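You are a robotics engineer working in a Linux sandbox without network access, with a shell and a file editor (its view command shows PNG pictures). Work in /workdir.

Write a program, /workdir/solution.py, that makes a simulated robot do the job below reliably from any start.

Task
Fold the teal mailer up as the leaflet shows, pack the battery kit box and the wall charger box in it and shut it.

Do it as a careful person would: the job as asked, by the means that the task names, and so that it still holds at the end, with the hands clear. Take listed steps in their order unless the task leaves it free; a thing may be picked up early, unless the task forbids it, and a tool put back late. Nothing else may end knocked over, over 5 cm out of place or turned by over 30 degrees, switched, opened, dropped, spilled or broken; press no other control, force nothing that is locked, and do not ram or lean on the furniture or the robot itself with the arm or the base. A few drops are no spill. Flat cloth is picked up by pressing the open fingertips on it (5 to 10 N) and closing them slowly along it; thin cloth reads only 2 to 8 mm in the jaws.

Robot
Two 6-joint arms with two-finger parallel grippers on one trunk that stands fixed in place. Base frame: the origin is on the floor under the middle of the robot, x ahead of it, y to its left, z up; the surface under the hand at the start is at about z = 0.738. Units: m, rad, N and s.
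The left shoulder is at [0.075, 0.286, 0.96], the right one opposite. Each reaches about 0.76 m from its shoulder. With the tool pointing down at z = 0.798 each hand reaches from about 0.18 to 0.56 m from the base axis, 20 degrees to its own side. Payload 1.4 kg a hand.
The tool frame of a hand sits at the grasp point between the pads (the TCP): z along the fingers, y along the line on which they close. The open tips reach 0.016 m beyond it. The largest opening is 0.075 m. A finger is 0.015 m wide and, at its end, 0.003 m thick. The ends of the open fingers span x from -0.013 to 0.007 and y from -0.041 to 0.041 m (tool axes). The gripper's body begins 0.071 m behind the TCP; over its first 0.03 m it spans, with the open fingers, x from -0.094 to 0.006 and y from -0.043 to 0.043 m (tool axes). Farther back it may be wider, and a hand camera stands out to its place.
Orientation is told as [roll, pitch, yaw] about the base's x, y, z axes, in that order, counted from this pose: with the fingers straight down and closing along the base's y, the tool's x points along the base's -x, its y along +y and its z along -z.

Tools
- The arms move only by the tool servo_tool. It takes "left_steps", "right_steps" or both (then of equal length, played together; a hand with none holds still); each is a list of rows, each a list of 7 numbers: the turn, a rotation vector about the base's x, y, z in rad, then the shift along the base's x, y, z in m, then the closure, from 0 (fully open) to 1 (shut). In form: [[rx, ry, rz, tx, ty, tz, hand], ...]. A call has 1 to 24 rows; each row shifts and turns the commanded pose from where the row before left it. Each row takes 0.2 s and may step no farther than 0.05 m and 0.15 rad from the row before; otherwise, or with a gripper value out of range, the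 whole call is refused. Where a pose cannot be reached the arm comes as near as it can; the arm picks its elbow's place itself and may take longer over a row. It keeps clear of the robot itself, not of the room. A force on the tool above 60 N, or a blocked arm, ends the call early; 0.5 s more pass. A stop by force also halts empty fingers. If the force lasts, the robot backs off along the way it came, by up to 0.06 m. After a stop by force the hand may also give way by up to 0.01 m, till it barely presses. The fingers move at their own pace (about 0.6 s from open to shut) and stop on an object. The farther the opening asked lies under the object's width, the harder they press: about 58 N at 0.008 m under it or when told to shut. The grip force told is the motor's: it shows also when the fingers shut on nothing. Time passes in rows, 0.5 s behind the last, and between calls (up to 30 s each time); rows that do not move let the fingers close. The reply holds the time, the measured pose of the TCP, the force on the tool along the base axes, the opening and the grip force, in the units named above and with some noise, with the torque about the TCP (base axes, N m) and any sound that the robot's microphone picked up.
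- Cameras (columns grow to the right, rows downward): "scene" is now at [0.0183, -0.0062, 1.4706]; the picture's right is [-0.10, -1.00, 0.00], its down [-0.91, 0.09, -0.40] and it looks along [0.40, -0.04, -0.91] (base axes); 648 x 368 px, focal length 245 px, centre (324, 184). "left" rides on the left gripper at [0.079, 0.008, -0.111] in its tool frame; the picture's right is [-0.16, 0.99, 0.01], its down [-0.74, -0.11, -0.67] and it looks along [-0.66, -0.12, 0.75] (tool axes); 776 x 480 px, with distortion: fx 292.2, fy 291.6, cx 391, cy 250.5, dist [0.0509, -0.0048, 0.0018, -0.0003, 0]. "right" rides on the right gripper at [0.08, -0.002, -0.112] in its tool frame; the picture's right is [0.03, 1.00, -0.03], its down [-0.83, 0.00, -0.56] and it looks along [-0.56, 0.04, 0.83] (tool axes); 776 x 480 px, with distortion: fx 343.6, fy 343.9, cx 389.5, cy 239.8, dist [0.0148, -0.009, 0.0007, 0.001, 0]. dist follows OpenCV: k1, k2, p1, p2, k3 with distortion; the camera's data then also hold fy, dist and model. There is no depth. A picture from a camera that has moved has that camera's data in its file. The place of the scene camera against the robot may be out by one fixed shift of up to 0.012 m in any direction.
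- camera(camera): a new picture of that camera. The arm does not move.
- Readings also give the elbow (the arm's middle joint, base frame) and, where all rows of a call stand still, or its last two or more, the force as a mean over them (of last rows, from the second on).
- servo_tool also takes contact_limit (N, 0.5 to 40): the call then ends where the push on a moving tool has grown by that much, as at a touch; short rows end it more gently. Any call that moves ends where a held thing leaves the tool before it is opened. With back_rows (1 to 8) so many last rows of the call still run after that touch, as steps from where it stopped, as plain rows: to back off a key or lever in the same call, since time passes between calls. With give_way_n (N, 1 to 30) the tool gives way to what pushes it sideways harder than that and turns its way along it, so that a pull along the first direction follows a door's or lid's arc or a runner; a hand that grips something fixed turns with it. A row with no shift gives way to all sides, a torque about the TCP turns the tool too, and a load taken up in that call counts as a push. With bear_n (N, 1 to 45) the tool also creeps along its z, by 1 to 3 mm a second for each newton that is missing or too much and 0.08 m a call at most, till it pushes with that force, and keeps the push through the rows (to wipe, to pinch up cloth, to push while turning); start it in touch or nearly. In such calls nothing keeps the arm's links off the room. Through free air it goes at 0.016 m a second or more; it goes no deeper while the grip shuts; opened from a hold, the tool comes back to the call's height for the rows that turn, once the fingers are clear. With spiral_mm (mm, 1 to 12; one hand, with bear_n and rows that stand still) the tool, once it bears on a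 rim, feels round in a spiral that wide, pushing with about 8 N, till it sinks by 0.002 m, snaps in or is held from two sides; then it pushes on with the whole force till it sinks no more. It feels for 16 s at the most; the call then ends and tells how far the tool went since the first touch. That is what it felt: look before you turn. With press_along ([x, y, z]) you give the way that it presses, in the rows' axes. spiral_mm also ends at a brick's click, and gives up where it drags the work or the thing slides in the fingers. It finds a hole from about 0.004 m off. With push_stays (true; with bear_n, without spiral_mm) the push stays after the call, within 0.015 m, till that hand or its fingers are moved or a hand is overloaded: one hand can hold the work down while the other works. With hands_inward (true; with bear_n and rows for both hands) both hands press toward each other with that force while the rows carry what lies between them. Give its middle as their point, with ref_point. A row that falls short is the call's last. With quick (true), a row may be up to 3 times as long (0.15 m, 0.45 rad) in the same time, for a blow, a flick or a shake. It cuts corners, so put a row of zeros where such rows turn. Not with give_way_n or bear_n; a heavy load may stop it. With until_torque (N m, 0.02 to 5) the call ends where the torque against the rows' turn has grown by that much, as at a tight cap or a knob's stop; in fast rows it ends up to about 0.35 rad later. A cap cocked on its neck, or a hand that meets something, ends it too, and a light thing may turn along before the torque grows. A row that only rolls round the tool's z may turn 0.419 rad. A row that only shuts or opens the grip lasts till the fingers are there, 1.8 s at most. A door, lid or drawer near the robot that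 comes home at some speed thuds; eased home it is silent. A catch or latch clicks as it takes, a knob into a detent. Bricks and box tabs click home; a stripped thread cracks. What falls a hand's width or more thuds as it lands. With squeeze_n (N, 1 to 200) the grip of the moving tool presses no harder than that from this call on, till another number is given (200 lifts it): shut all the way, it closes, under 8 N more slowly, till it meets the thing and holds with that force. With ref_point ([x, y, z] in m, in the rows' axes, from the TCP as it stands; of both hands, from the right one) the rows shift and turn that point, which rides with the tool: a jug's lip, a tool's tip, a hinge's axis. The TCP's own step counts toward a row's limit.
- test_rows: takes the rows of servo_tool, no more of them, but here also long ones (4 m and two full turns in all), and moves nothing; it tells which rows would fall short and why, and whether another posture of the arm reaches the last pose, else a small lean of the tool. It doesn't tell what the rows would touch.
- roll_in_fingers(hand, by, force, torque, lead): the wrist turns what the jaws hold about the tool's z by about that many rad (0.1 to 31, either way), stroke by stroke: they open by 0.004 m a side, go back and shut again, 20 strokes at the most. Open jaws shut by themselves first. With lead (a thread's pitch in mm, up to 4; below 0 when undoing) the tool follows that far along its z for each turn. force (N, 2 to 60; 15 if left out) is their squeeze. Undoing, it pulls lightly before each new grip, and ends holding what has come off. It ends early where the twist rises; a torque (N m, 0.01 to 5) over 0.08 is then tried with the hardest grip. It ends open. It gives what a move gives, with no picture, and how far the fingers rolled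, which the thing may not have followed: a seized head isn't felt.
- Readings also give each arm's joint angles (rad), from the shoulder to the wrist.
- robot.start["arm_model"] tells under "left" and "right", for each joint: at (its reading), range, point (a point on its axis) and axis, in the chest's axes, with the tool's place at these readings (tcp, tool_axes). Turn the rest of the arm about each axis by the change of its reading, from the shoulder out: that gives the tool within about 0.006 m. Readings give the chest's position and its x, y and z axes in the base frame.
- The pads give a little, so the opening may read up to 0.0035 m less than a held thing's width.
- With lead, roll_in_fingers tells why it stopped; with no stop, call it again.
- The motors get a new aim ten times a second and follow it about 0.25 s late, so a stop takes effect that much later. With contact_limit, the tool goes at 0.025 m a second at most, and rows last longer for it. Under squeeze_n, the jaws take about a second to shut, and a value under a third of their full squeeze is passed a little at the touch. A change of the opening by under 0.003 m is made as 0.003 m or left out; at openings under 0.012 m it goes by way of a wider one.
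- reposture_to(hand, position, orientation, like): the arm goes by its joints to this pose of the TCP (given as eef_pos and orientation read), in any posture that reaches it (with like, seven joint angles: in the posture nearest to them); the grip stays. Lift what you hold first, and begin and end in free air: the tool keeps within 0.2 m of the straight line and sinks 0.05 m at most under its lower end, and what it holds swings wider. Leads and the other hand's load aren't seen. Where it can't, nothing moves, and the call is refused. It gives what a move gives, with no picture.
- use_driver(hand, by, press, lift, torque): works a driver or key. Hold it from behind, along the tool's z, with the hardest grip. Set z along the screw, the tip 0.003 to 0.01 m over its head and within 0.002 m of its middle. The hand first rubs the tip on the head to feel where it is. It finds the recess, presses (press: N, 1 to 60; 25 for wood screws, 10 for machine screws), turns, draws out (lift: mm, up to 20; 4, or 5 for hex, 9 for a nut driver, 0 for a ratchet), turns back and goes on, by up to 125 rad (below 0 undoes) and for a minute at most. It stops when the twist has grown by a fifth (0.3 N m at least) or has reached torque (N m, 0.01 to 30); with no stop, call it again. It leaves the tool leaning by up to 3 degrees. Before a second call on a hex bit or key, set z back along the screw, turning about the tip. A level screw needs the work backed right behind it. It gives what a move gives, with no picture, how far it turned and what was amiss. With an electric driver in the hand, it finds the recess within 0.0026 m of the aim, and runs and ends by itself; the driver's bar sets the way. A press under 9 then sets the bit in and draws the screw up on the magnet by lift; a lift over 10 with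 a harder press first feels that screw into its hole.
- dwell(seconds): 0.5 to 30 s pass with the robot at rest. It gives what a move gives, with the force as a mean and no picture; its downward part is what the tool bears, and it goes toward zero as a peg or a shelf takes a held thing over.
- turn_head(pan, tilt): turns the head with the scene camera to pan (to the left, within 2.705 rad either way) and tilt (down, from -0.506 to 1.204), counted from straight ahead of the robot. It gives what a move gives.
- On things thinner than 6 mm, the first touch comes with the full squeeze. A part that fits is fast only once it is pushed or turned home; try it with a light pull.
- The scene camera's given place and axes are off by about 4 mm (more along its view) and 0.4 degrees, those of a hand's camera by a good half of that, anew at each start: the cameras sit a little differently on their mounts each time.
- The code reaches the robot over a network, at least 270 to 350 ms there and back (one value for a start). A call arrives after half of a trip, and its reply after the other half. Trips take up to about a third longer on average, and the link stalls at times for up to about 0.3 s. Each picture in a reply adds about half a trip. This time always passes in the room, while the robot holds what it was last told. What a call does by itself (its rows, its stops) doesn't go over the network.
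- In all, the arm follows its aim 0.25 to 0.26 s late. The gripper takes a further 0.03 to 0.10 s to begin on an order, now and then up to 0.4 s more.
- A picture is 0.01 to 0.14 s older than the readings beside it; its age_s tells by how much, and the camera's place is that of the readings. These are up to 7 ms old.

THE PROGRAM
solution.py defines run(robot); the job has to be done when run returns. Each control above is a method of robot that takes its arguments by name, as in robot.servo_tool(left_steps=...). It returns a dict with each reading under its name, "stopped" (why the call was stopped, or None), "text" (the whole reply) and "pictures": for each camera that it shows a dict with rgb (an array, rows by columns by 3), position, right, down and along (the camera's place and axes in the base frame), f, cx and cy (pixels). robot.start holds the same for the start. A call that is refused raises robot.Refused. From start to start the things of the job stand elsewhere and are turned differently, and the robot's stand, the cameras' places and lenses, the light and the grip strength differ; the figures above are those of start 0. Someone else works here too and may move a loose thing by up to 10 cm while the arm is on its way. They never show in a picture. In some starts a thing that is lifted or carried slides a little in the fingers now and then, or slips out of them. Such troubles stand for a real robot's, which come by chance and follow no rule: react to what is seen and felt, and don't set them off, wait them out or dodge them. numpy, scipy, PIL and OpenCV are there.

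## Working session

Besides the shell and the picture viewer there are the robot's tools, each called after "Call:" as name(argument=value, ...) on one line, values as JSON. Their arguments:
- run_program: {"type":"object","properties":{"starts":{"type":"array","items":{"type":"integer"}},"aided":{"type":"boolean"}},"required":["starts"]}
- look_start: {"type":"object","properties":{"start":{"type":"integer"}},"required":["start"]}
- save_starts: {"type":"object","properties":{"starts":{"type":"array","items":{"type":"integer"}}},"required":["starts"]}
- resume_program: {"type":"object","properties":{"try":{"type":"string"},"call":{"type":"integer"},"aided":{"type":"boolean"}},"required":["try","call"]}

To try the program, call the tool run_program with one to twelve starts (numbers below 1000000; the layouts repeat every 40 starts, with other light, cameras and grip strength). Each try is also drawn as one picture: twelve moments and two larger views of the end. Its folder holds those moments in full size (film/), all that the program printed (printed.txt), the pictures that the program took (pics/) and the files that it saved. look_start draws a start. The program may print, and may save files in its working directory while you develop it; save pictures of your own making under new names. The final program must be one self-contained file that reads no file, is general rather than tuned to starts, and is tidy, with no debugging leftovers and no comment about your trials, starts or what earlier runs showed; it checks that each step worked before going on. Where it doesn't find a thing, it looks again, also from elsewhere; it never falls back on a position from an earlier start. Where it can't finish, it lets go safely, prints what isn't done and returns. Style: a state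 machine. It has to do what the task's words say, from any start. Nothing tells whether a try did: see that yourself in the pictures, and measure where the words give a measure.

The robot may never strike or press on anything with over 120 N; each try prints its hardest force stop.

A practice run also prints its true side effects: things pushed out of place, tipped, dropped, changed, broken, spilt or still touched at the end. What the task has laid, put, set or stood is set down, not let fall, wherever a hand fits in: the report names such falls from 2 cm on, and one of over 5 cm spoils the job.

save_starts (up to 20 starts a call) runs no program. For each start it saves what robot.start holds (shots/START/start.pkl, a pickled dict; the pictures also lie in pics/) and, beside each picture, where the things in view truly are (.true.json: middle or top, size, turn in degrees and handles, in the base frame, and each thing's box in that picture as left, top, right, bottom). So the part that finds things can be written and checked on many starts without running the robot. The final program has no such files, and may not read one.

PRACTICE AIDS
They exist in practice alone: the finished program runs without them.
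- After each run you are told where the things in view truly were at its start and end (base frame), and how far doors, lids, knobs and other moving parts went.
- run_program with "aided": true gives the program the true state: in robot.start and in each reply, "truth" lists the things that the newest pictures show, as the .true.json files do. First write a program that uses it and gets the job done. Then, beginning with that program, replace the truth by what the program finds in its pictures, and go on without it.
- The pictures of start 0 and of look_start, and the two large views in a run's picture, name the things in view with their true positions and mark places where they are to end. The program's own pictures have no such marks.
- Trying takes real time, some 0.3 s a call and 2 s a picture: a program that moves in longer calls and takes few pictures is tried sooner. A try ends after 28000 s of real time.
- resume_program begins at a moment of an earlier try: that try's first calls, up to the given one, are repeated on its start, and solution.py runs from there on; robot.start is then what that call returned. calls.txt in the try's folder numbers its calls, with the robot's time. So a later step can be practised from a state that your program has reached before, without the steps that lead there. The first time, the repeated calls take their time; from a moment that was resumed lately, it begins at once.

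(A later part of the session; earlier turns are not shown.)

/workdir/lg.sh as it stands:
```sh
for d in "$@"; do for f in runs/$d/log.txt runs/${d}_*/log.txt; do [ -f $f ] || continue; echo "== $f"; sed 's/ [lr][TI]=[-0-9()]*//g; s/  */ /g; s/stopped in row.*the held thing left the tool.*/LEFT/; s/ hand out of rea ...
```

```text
truly, at the start (base frame, m): teal mailer middle [0.422, 0.194, 0.741], turned -98.0 degrees; battery kit box middle [0.295, -0.148, 0.749], turned -106.0 degrees; teal mailer inside top [0.426, 0.194, 0.743], turned -98.0 degrees; wall charger box middle [0.574, -0.078, 0.753], turned 5.0 degrees; lens ring middle [0.402, -0.457, 0.756], turned -103.0 degrees; lens ring middle [0.413, -0.414, 0.756], turned -103.0 degrees; loudspeaker middle [0.454, -0.473, 0.758], turned -103.0 degrees; sim reader middle [0.466, -0.424, 0.758], turned -103.0 degrees; camera module middle [0.425, -0.359, 0.758], turned -103.0 degrees; vibration motor middle [0.477, -0.373, 0.758], turned -103.0 degrees; parts carrier middle [0.482, -0.407, 0.748], turned -103.0 degrees; charging coil middle [0.522, -0.503, 0.756], turned -103.0 degrees; camera module middle [0.435, -0.316, 0.758], turned -103.0 degrees; teal mailer front wall middle [0.322, 0.208, 0.741], turned to 0.0 degrees (shut 90.0, open 0.0); phone battery pack middle [0.538, -0.435, 0.758], turned -103.0 degrees; earpiece middle [0.488, -0.328, 0.758], turned -103.0 degrees
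truly, at the end (base frame, m): lens ring middle [0.402, -0.457, 0.756], turned -103.0 degrees; lens ring middle [0.413, -0.414, 0.756], turned -103.0 degrees; loudspeaker middle [0.454, -0.473, 0.758], turned -103.0 degrees; camera module middle [0.425, -0.359, 0.758], turned -103.0 degrees; sim reader middle [0.466, -0.424, 0.758], turned -103.0 degrees; yellow cloth middle [0.436, 0.675, 0.758], its own corners [[0.519, 0.687, 0.746], [0.468, 0.625, 0.742], [0.35, 0.654, 0.741], [0.397, 0.788, 0.742]], 29% lying open; vibration motor middle [0.477, -0.373, 0.758], turned -103.0 degrees; camera module middle [0.435, -0.316, 0.758], turned -103.0 degrees; parts carrier middle [0.482, -0.407, 0.748], turned -103.0 degrees; charging coil middle [0.522, -0.503, 0.756], turned -103.0 degrees; earpiece middle [0.488, -0.328, 0.758], turned -103.0 degrees; phone battery pack middle [0.538, -0.435, 0.758], turned -103.0 degrees; charging port board middle [0.55, -0.38, 0.758], turned -103.0 degrees; teal mailer left wall top middle [0.421, 0.191, 0.81], turned to 91.4 degrees (shut 90.0, open 0.0); teal mailer left outer wall middle [0.421, 0.195, 0.776], turned to 89.6 degrees (shut 90.0, open 0.0); teal mailer left inner wall middle [0.421, 0.188, 0.776], turned to 89.0 degrees (shut 90.0, open 0.0)
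truly, parts that move: teal mailer front wall turns from 90 (shut) to 0 (open) degrees: 0 at the start, 0 to 153 on the way, 89.3 at the end; teal mailer left front ear turns from 90 (shut) to 0 (open) degrees: -0 at the start, -42.9 to 157.5 on the way, 89.6 at the end; teal mailer left inner wall turns from 90 (shut) to 0 (open) degrees: 0 at the start, -0.1 to 110.7 on the way, 89 at the end; teal mailer left wall top turns from 90 (shut) to 0 (open) degrees: 0 at the start, -0.5 to 93.7 on the way, 91.4 at the end; teal mailer left outer wall turns from 90 (shut) to 0 (open) degrees: 0 at the start, -0.5 to 91.4 on the way, 89.6 at the end; teal mailer back wall turns from 90 (shut) to 0 (open) degrees: -0 at the start, -0 to 148.3 on the way, 91.1 at the end; teal mailer right front ear turns from 90 (shut) to 0 (open) degrees: -0 at the start, -43 to 157 on the way, 89.6 at the end; teal mailer right outer wall turns from 90 (shut) to 0 (open) degrees: 0 at the start, -9.6 to 90.4 on the way, 89.6 at the end

start 145: the program ran to its end; ended at 1427 s after 628 calls; force stops 0; side effects: none; picture: runs/186_start145/film.png
truly, at the start (base frame, m): teal mailer middle [0.388, 0.061, 0.741], turned -97.0 degrees; battery kit box middle [0.363, -0.287, 0.749], turned -110.0 degrees; teal mailer inside top [0.392, 0.06, 0.743], turned -97.0 degrees; wall charger box middle [0.474, -0.202, 0.752], turned 157.0 degrees; teal mailer front wall middle [0.288, 0.073, 0.741], turned to 0.0 degrees (shut 90.0, open 0.0); teal mailer right inner wall middle [0.363, -0.156, 0.741], turned to 0.0 degrees (shut 90.0, open 0.0); teal mailer left front ear middle [0.304, 0.207, 0.741], turned to -0.0 degrees (shut 90.0, open 0.0); teal mailer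 right wall top middle [0.367, -0.119, 0.741], turned to 0.0 degrees (shut 90.0, open 0.0); teal mailer left outer wall middle [0.404, 0.203, 0.741], turned to 0.0 degrees (shut 90.0, open 0.0); teal mailer right front ear middle [0.273, -0.062, 0.741], turned to -0.0 degrees (shut 90.0, open 0.0); teal mailer right outer wall middle [0.371, -0.081, 0.741], turned to 0.0 degrees (shut 90.0, open 0.0); teal mailer back wall middle [0.488, 0.049, 0.741], turned to -0.0 degrees (shut 90.0, open 0.0); teal mailer left wall top middle [0.409, 0.241, 0.741], turned to 0.0 degrees (shut 90.0, open 0.0); teal mailer left back ear middle [0.503, 0.183, 0.741], turned to 0.0 degrees (shut 90.0, open 0.0); teal mailer left inner wall middle [0.413, 0.278, 0.741], turned to 0.0 degrees (shut 90.0, open 0.0); teal mailer right back ear middle [0.471, -0.085, 0.741], turned to 0.0 degrees (shut 90.0, open 0.0)
truly, at the end (base frame, m): lens ring middle [0.4, -0.581, 0.756], turned -116.0 degrees; lens ring middle [0.42, -0.539, 0.756], turned -116.0 degrees; camera module middle [0.446, -0.486, 0.758], turned -116.0 degrees; camera module middle [0.466, -0.443, 0.758], turned -116.0 degrees; loudspeaker middle [0.444, -0.607, 0.757], turned -116.0 degrees; sim reader middle [0.467, -0.559, 0.758], turned -116.0 degrees; vibration motor middle [0.491, -0.51, 0.757], turned -116.0 degrees; yellow cloth middle [0.5, 0.51, 0.758], its own corners [[0.584, 0.517, 0.746], [0.528, 0.459, 0.742], [0.413, 0.496, 0.741], [0.47, 0.626, 0.743]], 29% lying open; parts carrier middle [0.487, -0.545, 0.748], turned -116.0 degrees; earpiece middle [0.512, -0.465, 0.758], turned -116.0 degrees; phone battery pack middle [0.531, -0.584, 0.758], turned -116.0 degrees; charging coil middle [0.5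, -0.65, 0.755], turned -116.0 degrees; charging port board middle [0.557, -0.53, 0.757], turned -116.0 degrees; logic board middle [0.578, -0.486, 0.757], turned -116.0 degrees; teal mailer left wall top middle [0.426, 0.172, 0.81], turned to 91.2 degrees (shut 90.0, open 0.0); teal mailer left outer wall middle [0.425, 0.175, 0.776], turned to 89.6 degrees (shut 90.0, open 0.0)
truly, parts that move: teal mailer front wall turns from 90 (shut) to 0 (open) degrees: 0 at the start, 0 to 151 on the way, 89.3 at the end; teal mailer right inner wall turns from 90 (shut) to 0 (open) degrees: 0 at the start, -0.1 to 109.6 on the way, 86.7 at the end; teal mailer left front ear turns from 90 (shut) to 0 (open) degrees: -0 at the start, -37 to 157.3 on the way, 89.6 at the end; teal mailer right wall top turns from 90 (shut) to 0 (open) degrees: 0 at the start, -0.5 to 98.1 on the way, 92.7 at the end; teal mailer left outer wall turns from 90 (shut) to 0 (open) degrees: 0 at the start, -0.5 to 91.5 on the way, 89.6 at the end; teal mailer right front ear turns from 90 (shut) to 0 (open) degrees: -0 at the start, -37 to 157.5 on the way, 89.6 at the end; teal mailer right outer wall turns from 90 (shut) to 0 (open) degrees: 0 at the start, -0.4 to 90.4 on the way, 89.6 at the end; teal mailer back wall turns from 90 (shut) to 0 (open) degrees: -0 at the start, -0 to 147.8 on the way, 91.1 at the end

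start 146: the program ran to its end; ended at 1786 s after 778 calls; force stops 0; side effects: none; picture: runs/186_start146/film.png
truly, at the start (base frame, m): teal mailer middle [0.434, 0.151, 0.733], turned -73.0 degrees; battery kit box middle [0.323, -0.101, 0.74], turned 169.0 degrees; teal mailer inside top [0.438, 0.153, 0.734], turned -73.0 degrees; wall charger box middle [0.494, -0.211, 0.744], turned 53.0 degrees; teal mailer front wall middle [0.338, 0.121, 0.733], turned to 0.0 degrees (shut 90.0, open 0.0); teal mailer left front ear middle [0.299, 0.25, 0.733], turned to -0.0 degrees (shut 90.0, open 0.0); teal mailer left outer wall middle [0.391, 0.288, 0.733], turned to 0.0 degrees (shut 90.0, open 0.0); teal mailer left wall top middle [0.38, 0.324, 0.733], turned to 0.0 degrees (shut 90.0, open 0.0); lens ring middle [0.442, -0.464, 0.746], turned -93.0 degrees; lens ring middle [0.44, -0.508, 0.746], turned -93.0 degrees; camera module middle [0.445, -0.408, 0.748], turned -93.0 degrees; teal mailer right front ear middle [0.38, -0.007, 0.733], turned to -0.0 degrees (shut 90.0, open 0.0); teal mailer left inner wall middle [0.369, 0.359, 0.733], turned to 0.0 degrees (shut 90.0, open 0.0); camera module middle [0.448, -0.363, 0.748], turned -93.0 degrees; teal mailer back wall middle [0.531, 0.182, 0.733], turned to -0.0 degrees (shut 90.0, open 0.0); sim reader middle [0.499, -0.465, 0.748], turned -93.0 degrees
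truly, at the end (base frame, m): lens ring middle [0.44, -0.508, 0.746], turned -93.0 degrees; lens ring middle [0.442, -0.464, 0.746], turned -93.0 degrees; camera module middle [0.445, -0.408, 0.748], turned -93.0 degrees; yellow cloth middle [0.486, 0.586, 0.749], its own corners [[0.57, 0.596, 0.737], [0.517, 0.536, 0.734], [0.4, 0.568, 0.732], [0.452, 0.7, 0.734]], 29% lying open; camera module middle [0.448, -0.363, 0.748], turned -93.0 degrees; loudspeaker middle [0.496, -0.515, 0.747], turned -93.0 degrees; sim reader middle [0.499, -0.465, 0.748], turned -93.0 degrees; vibration motor middle [0.501, -0.413, 0.748], turned -93.0 degrees; parts carrier middle [0.513, -0.445, 0.739], turned -93.0 degrees; earpiece middle [0.504, -0.366, 0.748], turned -93.0 degrees; charging coil middle [0.571, -0.532, 0.745], turned -93.0 degrees; phone battery pack middle [0.575, -0.463, 0.748], turned -93.0 degrees; teal mailer left wall top middle [0.411, 0.169, 0.802], turned to 90.5 degrees (shut 90.0, open 0.0); charging port board middle [0.578, -0.406, 0.747], turned -93.0 degrees; teal mailer left outer wall middle [0.411, 0.173, 0.767], turned to 89.6 degrees (shut 90.0, open 0.0); teal mailer left inner wall middle [0.411, 0.166, 0.768], turned to 89.9 degrees (shut 90.0, open 0.0)
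truly, parts that move: teal mailer front wall turns from 90 (shut) to 0 (open) degrees: 0 at the start, 0 to 149.1 on the way, 89.3 at the end; teal mailer left front ear turns from 90 (shut) to 0 (open) degrees: -0 at the start, -29.7 to 157.4 on the way, 89.6 at the end; teal mailer left outer wall turns from 90 (shut) to 0 (open) degrees: 0 at the start, -0.6 to 92 on the way, 89.6 at the end; teal mailer left wall top turns from 90 (shut) to 0 (open) degrees: 0 at the start, -0.5 to 93.1 on the way, 90.5 at the end; teal mailer right front ear turns from 90 (shut) to 0 (open) degrees: -0 at the start, -30.2 to 157.8 on the way, 89.6 at the end; teal mailer left inner wall turns from 90 (shut) to 0 (open) degrees: 0 at the start, 0 to 119.6 on the way, 89.9 at the end; teal mailer back wall turns from 90 (shut) to 0 (open) degrees: -0 at the start, -0 to 148.3 on the way, 91 at the end; teal mailer left back ear turns from 90 (shut) to 0 (open) degrees: 0 at the start, -27.9 to 154.1 on the way, 89.6 at the end

start 147: the program ran to its end; ended at 1631 s after 709 calls; force stops 0; side effects: none; picture: runs/186_start147/film.png
truly, at the start (base frame, m): teal mailer middle [0.336, 0.15, 0.733], turned -87.0 degrees; battery kit box middle [0.521, -0.104, 0.741], turned 102.0 degrees; teal mailer inside top [0.34, 0.15, 0.735], turned -87.0 degrees; wall charger box middle [0.351, -0.163, 0.744], turned 53.0 degrees; lens ring middle [0.389, -0.451, 0.748], turned -117.0 degrees; loudspeaker middle [0.432, -0.477, 0.749], turned -117.0 degrees; lens ring middle [0.41, -0.41, 0.748], turned -117.0 degrees; sim reader middle [0.456, -0.432, 0.749], turned -117.0 degrees; charging coil middle [0.486, -0.521, 0.747], turned -117.0 degrees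; teal mailer front wall middle [0.236, 0.146, 0.733], turned to 0.0 degrees (shut 90.0, open 0.0); camera module middle [0.436, -0.359, 0.75], turned -117.0 degrees; parts carrier middle [0.476, -0.418, 0.74], turned -117.0 degrees; vibration motor middle [0.48, -0.384, 0.749], turned -117.0 degrees; phone battery pack middle [0.519, -0.458, 0.75], turned -117.0 degrees; teal mailer back wall middle [0.438, 0.155, 0.733], turned to -0.0 degrees (shut 90.0, open 0.0); teal mailer left front ear middle [0.231, 0.28, 0.733], turned to -0.0 degrees (shut 90.0, open 0.0)
truly, at the end (base frame, m): lens ring middle [0.389, -0.451, 0.748], turned -117.0 degrees; yellow cloth middle [0.343, 0.637, 0.75], its own corners [[0.426, 0.653, 0.738], [0.377, 0.589, 0.734], [0.258, 0.612, 0.732], [0.299, 0.748, 0.734]], 29% lying open; loudspeaker middle [0.432, -0.477, 0.749], turned -117.0 degrees; lens ring middle [0.41, -0.41, 0.748], turned -117.0 degrees; sim reader middle [0.456, -0.432, 0.749], turned -117.0 degrees; camera module middle [0.436, -0.359, 0.75], turned -117.0 degrees; charging coil middle [0.486, -0.521, 0.747], turned -117.0 degrees; parts carrier middle [0.476, -0.418, 0.74], turned -117.0 degrees; vibration motor middle [0.48, -0.384, 0.749], turned -117.0 degrees; phone battery pack middle [0.519, -0.458, 0.75], turned -117.0 degrees; camera module middle [0.457, -0.319, 0.75], turned -117.0 degrees; earpiece middle [0.502, -0.342, 0.749], turned -117.0 degrees; charging port board middle [0.545, -0.406, 0.749], turned -117.0 degrees; teal mailer left wall top middle [0.394, 0.165, 0.802], turned to 91.0 degrees (shut 90.0, open 0.0); logic board middle [0.567, -0.365, 0.749], turned -117.0 degrees; teal mailer left outer wall middle [0.394, 0.168, 0.768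], turned to 89.6 degrees (shut 90.0, open 0.0)
truly, parts that move: teal mailer front wall turns from 90 (shut) to 0 (open) degrees: 0 at the start, 0 to 141.7 on the way, 89.4 at the end; teal mailer back wall turns from 90 (shut) to 0 (open) degrees: -0 at the start, -0 to 142.5 on the way, 91 at the end; teal mailer left front ear turns from 90 (shut) to 0 (open) degrees: -0 at the start, -9.1 to 157.6 on the way, 89.6 at the end; teal mailer left inner wall turns from 90 (shut) to 0 (open) degrees: 0 at the start, 0 to 120.7 on the way, 89.4 at the end; teal mailer left wall top turns from 90 (shut) to 0 (open) degrees: 0 at the start, -0.4 to 94.2 on the way, 91 at the end; teal mailer left outer wall turns from 90 (shut) to 0 (open) degrees: 0 at the start, -4.2 to 91.5 on the way, 89.6 at the end; teal mailer left back ear turns from 90 (shut) to 0 (open) degrees: 0 at the start, -10.4 to 150.5 on the way, 89.6 at the end; teal mailer lid turns from 90 (shut) to 0 (open) degrees: -0 at the start, -5.4 to 91.1 on the way, 90.4 at the end

start 148: the program ran to its end; ended at 1502 s after 670 calls; force stops 0; side effects: none; picture: runs/186_start148/film.png
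truly, at the start (base frame, m): teal mailer middle [0.489, 0.113, 0.745], turned -153.0 degrees; battery kit box middle [0.333, -0.204, 0.753], turned -94.0 degrees; teal mailer inside top [0.49, 0.109, 0.746], turned -153.0 degrees; wall charger box middle [0.483, -0.238, 0.757], turned -58.0 degrees; lens ring middle [0.389, -0.516, 0.759], turned -148.0 degrees; lens ring middle [0.428, -0.491, 0.759], turned -148.0 degrees; loudspeaker middle [0.414, -0.561, 0.76], turned -148.0 degrees; sim reader middle [0.457, -0.533, 0.76], turned -148.0 degrees; camera module middle [0.477, -0.46, 0.761], turned -148.0 degrees; charging coil middle [0.438, -0.627, 0.758], turned -148.0 degrees; parts carrier middle [0.482, -0.532, 0.751], turned -148.0 degrees; vibration motor middle [0.503, -0.505, 0.76], turned -148.0 degrees; camera module middle [0.516, -0.436, 0.761], turned -148.0 degrees; phone battery pack middle [0.499, -0.589, 0.761], turned -148.0 degrees; earpiece middle [0.543, -0.479, 0.76], turned -148.0 degrees; yellow cloth middle [0.542, 0.537, 0.762], its own corners [[0.627, 0.538, 0.749], [0.568, 0.484, 0.746], [0.455, 0.528, 0.744], [0.52, 0.654, 0.746]], 29% lying open
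truly, at the end (base frame, m): lens ring middle [0.389, -0.516, 0.759], turned -148.0 degrees; loudspeaker middle [0.414, -0.561, 0.76], turned -148.0 degrees; lens ring middle [0.428, -0.491, 0.759], turned -148.0 degrees; sim reader middle [0.457, -0.533, 0.76], turned -148.0 degrees; camera module middle [0.477, -0.46, 0.761], turned -148.0 degrees; charging coil middle [0.438, -0.627, 0.758], turned -148.0 degrees; parts carrier middle [0.482, -0.532, 0.751], turned -148.0 degrees; vibration motor middle [0.503, -0.505, 0.76], turned -148.0 degrees; phone battery pack middle [0.499, -0.589, 0.761], turned -148.0 degrees; camera module middle [0.516, -0.436, 0.761], turned -148.0 degrees; earpiece middle [0.543, -0.479, 0.76], turned -148.0 degrees; yellow cloth middle [0.542, 0.537, 0.762], its own corners [[0.627, 0.538, 0.749], [0.568, 0.484, 0.746], [0.455, 0.528, 0.744], [0.52, 0.654, 0.746]], 29% lying open; charging port board middle [0.549, -0.557, 0.76], turned -148.0 degrees; logic board middle [0.588, -0.532, 0.76], turned -148.0 degrees; teal mailer left wall top middle [0.415, 0.169, 0.814], turned to 89.0 degrees (shut 90.0, open 0.0); teal mailer left outer wall middle [0.415, 0.173, 0.779], turned to 89.6 degrees (shut 90.0, open 0.0)
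truly, parts that move: teal mailer front wall turns from 90 (shut) to 0 (open) degrees: 0 at the start, 0 to 148.7 on the way, 89.3 at the end; teal mailer right front ear turns from 90 (shut) to 0 (open) degrees: -0 at the start, -27.5 to 157.9 on the way, 89.6 at the end; teal mailer right outer wall turns from 90 (shut) to 0 (open) degrees: 0 at the start, -0.6 to 90.4 on the way, 89.6 at the end; teal mailer right wall top turns from 90 (shut) to 0 (open) degrees: 0 at the start, -0.4 to 98.7 on the way, 93.1 at the end; teal mailer right inner wall turns from 90 (shut) to 0 (open) degrees: 0 at the start, 0 to 109.6 on the way, 86.3 at the end; teal mailer left front ear turns from 90 (shut) to 0 (open) degrees: -0 at the start, -27.5 to 157.3 on the way, 89.6 at the end; teal mailer back wall turns from 90 (shut) to 0 (open) degrees: -0 at the start, -0 to 146.6 on the way, 91 at the end; teal mailer right back ear turns from 90 (shut) to 0 (open) degrees: 0 at the start, -20.8 to 147.7 on the way, 89.6 at the end

start 149: the program ran to its end; ended at 1435 s after 632 calls; force stops 0; side effects: none; picture: runs/186_start149/film.png
truly, at the start (base frame, m): teal mailer middle [0.385, 0.162, 0.74], turned -101.0 degrees; battery kit box middle [0.331, -0.156, 0.747], turned 60.0 degrees; teal mailer inside top [0.389, 0.162, 0.742], turned -101.0 degrees; wall charger box middle [0.487, -0.181, 0.753], turned 85.0 degrees; loudspeaker middle [0.357, -0.532, 0.757], turned -100.0 degrees; sim reader middle [0.367, -0.475, 0.757], turned -100.0 degrees; lens ring middle [0.303, -0.518, 0.755], turned -100.0 degrees; lens ring middle [0.312, -0.468, 0.755], turned -100.0 degrees; teal mailer front wall middle [0.286, 0.181, 0.74], turned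 to 0.0 degrees (shut 90.0, open 0.0); vibration motor middle [0.378, -0.416, 0.756], turned -100.0 degrees; parts carrier middle [0.384, -0.454, 0.747], turned -100.0 degrees; camera module middle [0.323, -0.404, 0.757], turned -100.0 degrees; phone battery pack middle [0.442, -0.482, 0.757], turned -100.0 degrees; charging coil middle [0.428, -0.561, 0.754], turned -100.0 degrees; teal mailer left front ear middle [0.312, 0.314, 0.74], turned to -0.0 degrees (shut 90.0, open 0.0); charging port board middle [0.454, -0.418, 0.756], turned -100.0 degrees
truly, at the end (base frame, m): lens ring middle [0.303, -0.518, 0.755], turned -100.0 degrees; lens ring middle [0.312, -0.468, 0.755], turned -100.0 degrees; loudspeaker middle [0.357, -0.532, 0.757], turned -100.0 degrees; sim reader middle [0.367, -0.475, 0.757], turned -100.0 degrees; camera module middle [0.323, -0.404, 0.757], turned -100.0 degrees; vibration motor middle [0.378, -0.416, 0.756], turned -100.0 degrees; parts carrier middle [0.384, -0.454, 0.747], turned -100.0 degrees; camera module middle [0.332, -0.354, 0.757], turned -100.0 degrees; charging coil middle [0.428, -0.561, 0.754], turned -100.0 degrees; phone battery pack middle [0.442, -0.482, 0.757], turned -100.0 degrees; earpiece middle [0.387, -0.363, 0.757], turned -100.0 degrees; yellow cloth middle [0.448, 0.605, 0.757], its own corners [[0.533, 0.611, 0.745], [0.476, 0.554, 0.741], [0.361, 0.592, 0.74], [0.42, 0.721, 0.741]], 29% lying open; charging port board middle [0.454, -0.418, 0.756], turned -100.0 degrees; logic board middle [0.463, -0.366, 0.756], turned -100.0 degrees; teal mailer left wall top middle [0.407, 0.176, 0.809], turned to 90.8 degrees (shut 90.0, open 0.0); teal mailer left outer wall middle [0.407, 0.179, 0.775], turned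 to 89.6 degrees (shut 90.0, open 0.0)
truly, parts that move: teal mailer front wall turns from 90 (shut) to 0 (open) degrees: 0 at the start, -0.1 to 146.7 on the way, 89.2 at the end; teal mailer left front ear turns from 90 (shut) to 0 (open) degrees: -0 at the start, -23.1 to 157.1 on the way, 89.6 at the end; teal mailer left outer wall turns from 90 (shut) to 0 (open) degrees: 0 at the start, -0.9 to 92.1 on the way, 89.6 at the end; teal mailer back wall turns from 90 (shut) to 0 (open) degrees: -0 at the start, -0 to 147.5 on the way, 91.1 at the end; teal mailer left wall top turns from 90 (shut) to 0 (open) degrees: 0 at the start, -0.5 to 92.4 on the way, 90.8 at the end; teal mailer left back ear turns from 90 (shut) to 0 (open) degrees: 0 at the start, -25.6 to 154.1 on the way, 89.6 at the end; teal mailer left inner wall turns from 90 (shut) to 0 (open) degrees: 0 at the start, 0 to 123.2 on the way, 89.6 at the end; teal mailer left lid wing turns from 90 (shut) to 0 (open) degrees: 0 at the start, 0 to 107.4 on the way, 88.1 at the end

start 150: the program ran to its end; ended at 1528 s after 678 calls; force stops 0; side effects: none; picture: runs/186_start150/film.png
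truly, at the start (base frame, m): teal mailer middle [0.459, 0.14, 0.734], turned -60.0 degrees; battery kit box middle [0.452, -0.095, 0.742], turned -143.0 degrees; teal mailer inside top [0.462, 0.142, 0.736], turned -60.0 degrees; wall charger box middle [0.627, -0.126, 0.745], turned 99.0 degrees; teal mailer left outer wall middle [0.388, 0.264, 0.734], turned to 0.0 degrees (shut 90.0, open 0.0); teal mailer left wall top middle [0.369, 0.297, 0.734], turned to 0.0 degrees (shut 90.0, open 0.0); teal mailer left front ear middle [0.305, 0.208, 0.734], turned to -0.0 degrees (shut 90.0, open 0.0); teal mailer left inner wall middle [0.351, 0.33, 0.734], turned to 0.0 degrees (shut 90.0, open 0.0); teal mailer left back ear middle [0.478, 0.307, 0.734], turned to 0.0 degrees (shut 90.0, open 0.0); teal mailer front wall middle [0.371, 0.09, 0.734], turned to 0.0 degrees (shut 90.0, open 0.0); teal mailer back wall middle [0.547, 0.19, 0.734], turned to -0.0 degrees (shut 90.0, open 0.0); teal mailer left lid wing middle [0.573, 0.347, 0.734], turned to 0.0 degrees (shut 90.0, open 0.0); teal mailer lid middle [0.633, 0.24, 0.734], turned to -0.0 degrees (shut 90.0, open 0.0); teal mailer right front ear middle [0.439, -0.026, 0.734], turned to -0.0 degrees (shut 90.0, open 0.0); teal mailer right outer wall middle [0.53, 0.016, 0.734], turned to 0.0 degrees (shut 90.0, open 0.0); teal mailer right back ear middle [0.612, 0.072, 0.734], turned to 0.0 degrees (shut 90.0, open 0.0)
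truly, at the end (base frame, m): yellow cloth middle [0.338, 0.645, 0.751], its own corners [[0.415, 0.679, 0.739], [0.382, 0.606, 0.735], [0.261, 0.602, 0.734], [0.27, 0.743, 0.736]], 29% lying open; teal mailer left wall top middle [0.41, 0.178, 0.803], turned to 91.0 degrees (shut 90.0, open 0.0); teal mailer left outer wall middle [0.41, 0.181, 0.769], turned to 89.6 degrees (shut 90.0, open 0.0); teal mailer left inner wall middle [0.41, 0.174, 0.769], turned to 88.5 degrees (shut 90.0, open 0.0); teal mailer left lid wing middle [0.41, 0.17, 0.775], turned to 89.1 degrees (shut 90.0, open 0.0); camera module middle [0.599, -0.343, 0.75], turned -45.0 degrees; camera module middle [0.632, -0.376, 0.75], turned -45.0 degrees
truly, parts that move: teal mailer left outer wall turns from 90 (shut) to 0 (open) degrees: 0 at the start, -2.3 to 93.4 on the way, 89.6 at the end; teal mailer left wall top turns from 90 (shut) to 0 (open) degrees: 0 at the start, -0.4 to 93.8 on the way, 91 at the end; teal mailer left front ear turns from 90 (shut) to 0 (open) degrees: -0 at the start, -20.5 to 157.5 on the way, 89.6 at the end; teal mailer left inner wall turns from 90 (shut) to 0 (open) degrees: 0 at the start, 0 to 123.6 on the way, 88.5 at the end; teal mailer left back ear turns from 90 (shut) to 0 (open) degrees: 0 at the start, -22.1 to 147.6 on the way, 89.6 at the end; teal mailer front wall turns from 90 (shut) to 0 (open) degrees: 0 at the start, 0 to 145.7 on the way, 89.3 at the end; teal mailer back wall turns from 90 (shut) to 0 (open) degrees: -0 at the start, -0 to 146.5 on the way, 90.9 at the end; teal mailer left lid wing turns from 90 (shut) to 0 (open) degrees: 0 at the start, 0 to 107.6 on the way, 89.1 at the end

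start 151: the program ran to its end; ended at 1573 s after 689 calls; force stops 0; side effects: none; picture: runs/186_start151/film.png
truly, at the start (base frame, m): teal mailer middle [0.388, 0.172, 0.737], turned -97.0 degrees; battery kit box middle [0.519, -0.106, 0.744], turned 180.0 degrees; teal mailer inside top [0.392, 0.171, 0.738], turned -97.0 degrees; wall charger box middle [0.299, -0.139, 0.748], turned 29.0 degrees; teal mailer left outer wall middle [0.407, 0.314, 0.737], turned to 0.0 degrees (shut 90.0, open 0.0); teal mailer left wall top middle [0.412, 0.351, 0.737], turned to 0.0 degrees (shut 90.0, open 0.0); teal mailer left front ear middle [0.307, 0.319, 0.737], turned to -0.0 degrees (shut 90.0, open 0.0); teal mailer left inner wall middle [0.417, 0.388, 0.737], turned to 0.0 degrees (shut 90.0, open 0.0); teal mailer left back ear middle [0.505, 0.293, 0.737], turned to 0.0 degrees (shut 90.0, open 0.0); teal mailer front wall middle [0.288, 0.185, 0.737], turned to 0.0 degrees (shut 90.0, open 0.0); teal mailer back wall middle [0.489, 0.159, 0.737], turned to -0.0 degrees (shut 90.0, open 0.0); lens ring middle [0.429, -0.453, 0.75], turned -97.0 degrees; camera module middle [0.437, -0.393, 0.752], turned -97.0 degrees; lens ring middle [0.423, -0.502, 0.75], turned -97.0 degrees; camera module middle [0.443, -0.344, 0.752], turned -97.0 degrees; teal mailer left lid wing middle [0.604, 0.268, 0.737], turned to 0.0 degrees (shut 90.0, open 0.0)
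truly, at the end (base frame, m): lens ring middle [0.423, -0.502, 0.75], turned -97.0 degrees; lens ring middle [0.429, -0.453, 0.75], turned -97.0 degrees; yellow cloth middle [0.395, 0.631, 0.753], its own corners [[0.478, 0.645, 0.741], [0.428, 0.582, 0.738], [0.31, 0.608, 0.736], [0.354, 0.743, 0.738]], 29% lying open; camera module middle [0.437, -0.393, 0.752], turned -97.0 degrees; loudspeaker middle [0.479, -0.513, 0.752], turned -97.0 degrees; sim reader middle [0.485, -0.458, 0.752], turned -97.0 degrees; camera module middle [0.443, -0.344, 0.752], turned -97.0 degrees; vibration motor middle [0.492, -0.401, 0.752], turned -97.0 degrees; parts carrier middle [0.501, -0.437, 0.743], turned -97.0 degrees; earpiece middle [0.498, -0.351, 0.752], turned -97.0 degrees; charging coil middle [0.551, -0.537, 0.749], turned -97.0 degrees; phone battery pack middle [0.561, -0.461, 0.752], turned -97.0 degrees; charging port board middle [0.568, -0.399, 0.751], turned -97.0 degrees; teal mailer left wall top middle [0.406, 0.168, 0.806], turned to 89.5 degrees (shut 90.0, open 0.0); logic board middle [0.574, -0.35, 0.751], turned -97.0 degrees; teal mailer left outer wall middle [0.406, 0.171, 0.771], turned to 89.6 degrees (shut 90.0, open 0.0)
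truly, parts that move: teal mailer left outer wall turns from 90 (shut) to 0 (open) degrees: 0 at the start, -3.7 to 93.1 on the way, 89.6 at the end; teal mailer left wall top turns from 90 (shut) to 0 (open) degrees: 0 at the start, -0.5 to 93.6 on the way, 89.5 at the end; teal mailer left front ear turns from 90 (shut) to 0 (open) degrees: -0 at the start, -11.1 to 158 on the way, 89.6 at the end; teal mailer left inner wall turns from 90 (shut) to 0 (open) degrees: 0 at the start, 0 to 121.4 on the way, 90.9 at the end; teal mailer left back ear turns from 90 (shut) to 0 (open) degrees: 0 at the start, -9.4 to 149.8 on the way, 89.6 at the end; teal mailer front wall turns from 90 (shut) to 0 (open) degrees: 0 at the start, 0 to 142.6 on the way, 89.3 at the end; teal mailer back wall turns from 90 (shut) to 0 (open) degrees: -0 at the start, -0 to 104.4 on the way, 91 at the end; teal mailer left lid wing turns from 90 (shut) to 0 (open) degrees: 0 at the start, 0 to 107.6 on the way, 88.1 at the end

start 153: the program ran to its end; ended at 1798 s after 815 calls; force stops 0; side effects: none; picture: runs/186_start153/film.png
truly, at the start (base frame, m): teal mailer middle [0.425, 0.071, 0.733], turned -129.0 degrees; battery kit box middle [0.371, -0.209, 0.739], turned -2.0 degrees; teal mailer inside top [0.428, 0.068, 0.734], turned -129.0 degrees; wall charger box middle [0.508, -0.258, 0.745], turned -103.0 degrees; teal mailer front wall middle [0.347, 0.134, 0.733], turned to 0.0 degrees (shut 90.0, open 0.0); teal mailer right front ear middle [0.262, 0.029, 0.733], turned to -0.0 degrees (shut 90.0, open 0.0); teal mailer right outer wall middle [0.335, -0.04, 0.733], turned to 0.0 degrees (shut 90.0, open 0.0); teal mailer left front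 ear middle [0.433, 0.238, 0.733], turned to -0.0 degrees (shut 90.0, open 0.0); teal mailer right wall top middle [0.311, -0.07, 0.733], turned to 0.0 degrees (shut 90.0, open 0.0); lens ring middle [0.403, -0.533, 0.747], turned -95.0 degrees; lens ring middle [0.408, -0.482, 0.747], turned -95.0 degrees; camera module middle [0.413, -0.418, 0.749], turned -95.0 degrees; teal mailer left outer wall middle [0.515, 0.181, 0.733], turned to 0.0 degrees (shut 90.0, open 0.0); teal mailer back wall middle [0.503, 0.007, 0.733], turned to -0.0 degrees (shut 90.0, open 0.0); teal mailer right inner wall middle [0.287, -0.098, 0.733], turned to 0.0 degrees (shut 90.0, open 0.0); loudspeaker middle [0.452, -0.541, 0.749], turned -95.0 degrees
truly, at the end (base frame, m): lens ring middle [0.403, -0.533, 0.747], turned -95.0 degrees; lens ring middle [0.408, -0.482, 0.747], turned -95.0 degrees; camera module middle [0.413, -0.418, 0.749], turned -95.0 degrees; loudspeaker middle [0.452, -0.541, 0.749], turned -95.0 degrees; sim reader middle [0.457, -0.484, 0.749], turned -95.0 degrees; camera module middle [0.418, -0.367, 0.749], turned -95.0 degrees; vibration motor middle [0.463, -0.424, 0.749], turned -95.0 degrees; parts carrier middle [0.471, -0.462, 0.739], turned -95.0 degrees; earpiece middle [0.467, -0.371, 0.749], turned -95.0 degrees; yellow cloth middle [0.513, 0.589, 0.749], its own corners [[0.597, 0.593, 0.737], [0.54, 0.537, 0.734], [0.426, 0.577, 0.732], [0.486, 0.705, 0.734]], 29% lying open; phone battery pack middle [0.524, -0.484, 0.749], turned -95.0 degrees; charging coil middle [0.517, -0.563, 0.746], turned -95.0 degrees; teal mailer left wall top middle [0.34, 0.181, 0.802], turned to 90.5 degrees (shut 90.0, open 0.0); charging port board middle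 [0.53, -0.419, 0.748], turned -95.0 degrees; teal mailer left outer wall middle [0.34, 0.184, 0.767], turned to 89.6 degrees (shut 90.0, open 0.0); teal mailer left inner wall middle [0.34, 0.178, 0.768], turned to 89.8 degrees (shut 90.0, open 0.0)
truly, parts that move: teal mailer front wall turns from 90 (shut) to 0 (open) degrees: 0 at the start, 0 to 146.3 on the way, 89.3 at the end; teal mailer right front ear turns from 90 (shut) to 0 (open) degrees: -0 at the start, -22.4 to 158.3 on the way, 89.6 at the end; teal mailer right outer wall turns from 90 (shut) to 0 (open) degrees: 0 at the start, -3.4 to 90.4 on the way, 89.6 at the end; teal mailer left front ear turns from 90 (shut) to 0 (open) degrees: -0 at the start, -21.5 to 158 on the way, 89.6 at the end; teal mailer right wall top turns from 90 (shut) to 0 (open) degrees: 0 at the start, -0.4 to 98.5 on the way, 92.3 at the end; teal mailer left outer wall turns from 90 (shut) to 0 (open) degrees: 0 at the start, -4.2 to 92 on the way, 89.6 at the end; teal mailer back wall turns from 90 (shut) to 0 (open) degrees: -0 at the start, -0 to 147.1 on the way, 91.1 at the end; teal mailer right inner wall turns from 90 (shut) to 0 (open) degrees: 0 at the start, 0 to 109 on the way, 87.2 at the end
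```

```bash
cd /workdir; python3 sx.py 186 2>&1 | cut -c1-700
```

```text
start140 drag.l 173:lf.r drag.l drag.l ?lBE=1(18) drag.l rf.r drag.r rb.l drag.r cb.r drag.r cb.r drag.r cf.r drag.l cbe.l tfe.l cbe.r tfe.r drag.l ls.l ls.r sb.r 555:FS.l *cc !![sides: an arm finds no free way] ll.r ls.r 626:FS.r *cc tw.l tw.r tf.r 783:lw.l ?lW=121(88) lift_lid.l TUCK.r ?flap=105(89) END done 849 real 2392 cpu 227 | 0.81 lid=93 flap=105(89)
start141 drag.l 191:lf.r drag.l rf.r rb.r cb.l cf.r cbe.l tfe.l cbe.r cbe.r tfe.r ls.l ls.r sb.r 427:FS.l *cc 458:FS.r *cc *crack !![pack: (right hand): held thing left tool; commanded pose is ] tw.l tw.r tf.r 692:lw.l TUCK.r ?flap=105(89) END done 741 real 2048 cpu 166 | 0.80 lid=93 flap=105(89)
start143 dc.l dc.l dc.l !![clear: mailer has been moved] drag.l drag.l drag.l drag.l drag.l 327:lf.r lift_ear.r drag.l drag.l 398:lf.r drag.l rf.r hold_base.r hold_base.l hold_base.l hold_base.l hold_base.l hold_base.l Not done: laying the base flat did not work, so the mailer i END done 508 real 1254 cpu 110 | 0.96 tilt13.2
start144 drag.l 151:lf.l lift_ear.r 187:lf.r drag.l drag.l rf.r drag.r rb.l cb.r cf.l cbe.l tfe.l cbe.r tfe.r ls.l ls.r sb.l 440:FS.l *cc 466:FS.r(O7@2) *cc !![pack: wall charger box has been moved] tw.l tw.r tf.r 661:lw.l lift_lid.l TUCK.r ?flap=105(89) END done 726 real 2045 cpu 162 | 0.80 lid=93 flap=105(89)
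start145 drag.l 156:lf.r rf.l drag.r rb.r cb.r cf.l cbe.l tfe.l cbe.r tfe.r ls.l ls.r sb.r 374:FS.l *cc 403:FS.r *cc tw.l tw.r tf.r 579:lw.l TUCK.r ?flap=105(89) END done 628 real 1812 cpu 136 | 0.79 lid=93 flap=105(89) rW=88
start146 !![clear: battery kit box has been moved] drag.l 194:lf.r drag.l lift_ear.r 248:lf.r rf.r rb.r cb.l cf.r cbe.l tfe.l cbe.r cbe.r tfe.r ls.l ls.r sb.l 473:FS.l *cc 504:FS.r *cc tw.l tw.r tf.r !![flaps: (right hand): arm was blocked; commanded pose is now ] drag.r tf.r 711:lw.l ?lW=71(88) lift_lid.l TUCK.r ?flap=105(89) END done 778 real 2148 cpu 160 | 0.80 lid=94 flap=105(89)
start147 drag.l 143:lf.r lift_ear.r drag.l 195:lf.r rf.r drag.r rb.r drag.r cb.r cf.r cbe.l tfe.l cbe.r cbe.r tfe.r ls.l ls.r sb.r 448:FS.l *cc 478:FS.r *cc drag.l tw.l tw.r tf.r 665:lw.l TUCK.r ?flap=105(89) END done 709 real 2073 cpu 162 | 0.76 @400,58/1.0 lid=93 flap=105(89) rW=76(89)
start148 !![clear: wall charger box has been moved] drag.l drag.l 181:lf.l rf.r drag.r rb.r cb.r cf.l cbe.l tfe.l cbe.r tfe.r ls.l ls.r sb.r 399:FS.l *cc 434:FS.r *cc tw.l tw.r drag.l tf.r 623:lw.l TUCK.r ?flap=105(89) END done 670 real 1875 cpu 154 | 0.79 lid=93 flap=105(89)
start149 126:lf.l drag.l lift_ear.r 178:lf.r rf.r drag.r rb.r cb.r cf.r cbe.l tfe.l cbe.r tfe.r ls.l ls.r sb.r 393:FS.l *cc 420:FS.r *cc tw.l tw.r tf.r 588:lw.l ?lW=127(88) TUCK.r END done 632 real 1889 cpu 149 | 0.80 lid=93 flap=90 lW=127(88)
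start150 !![clear: battery kit box has been moved] dc.r dc.r drag.l 179:lf.l drag.l rf.r drag.r rb.r cb.l cf.r cbe.l tfe.l cbe.r cbe.r tfe.r ls.l ls.r sb.r 425:FS.l *cc 462:FS.r *cc tw.l tw.r tf.r 631:lw.l TUCK.r ?flap=105(88) END done 678 real 1904 cpu 132 | 0.82 lid=93 flap=105(88)
start151 drag.l 144:lf.r drag.l drag.l rf.r drag.r rb.r cb.r cf.r cbe.l tfe.l cbe.r cbe.r tfe.r ls.l ls.r sb.l 411:FS.l *cc ll.r 455:FS.r *cc drag.l tw.l tw.r tf.r 633:lw.l TUCK.r press_lid.l ?flap=105(89) END done 689 real 1965 cpu 184 | 0.76 lid=93 flap=105(89)
start153 drag.l drag.l 156:lf.l !![walls: finger has slipped off card] drag.l lift_ear.r lift_ear.r 226:lf.r drag.l rf.r rb.r cb.r cf.r cbe.l tfe.l cbe.r tfe.r ls.l ls.r sb.r 442:FS.l *cc 469:FS.r *cc drag.l !![pack: battery kit box has been moved] nudge_carton.r nudge_carton.r tw.l tw.r tf.r 769:lw.l TUCK.r ?flap=105(89) END done 815 real 2172 cpu 157 | 0.79 lid=93 flap=105(89) lW=88 rW=88
```

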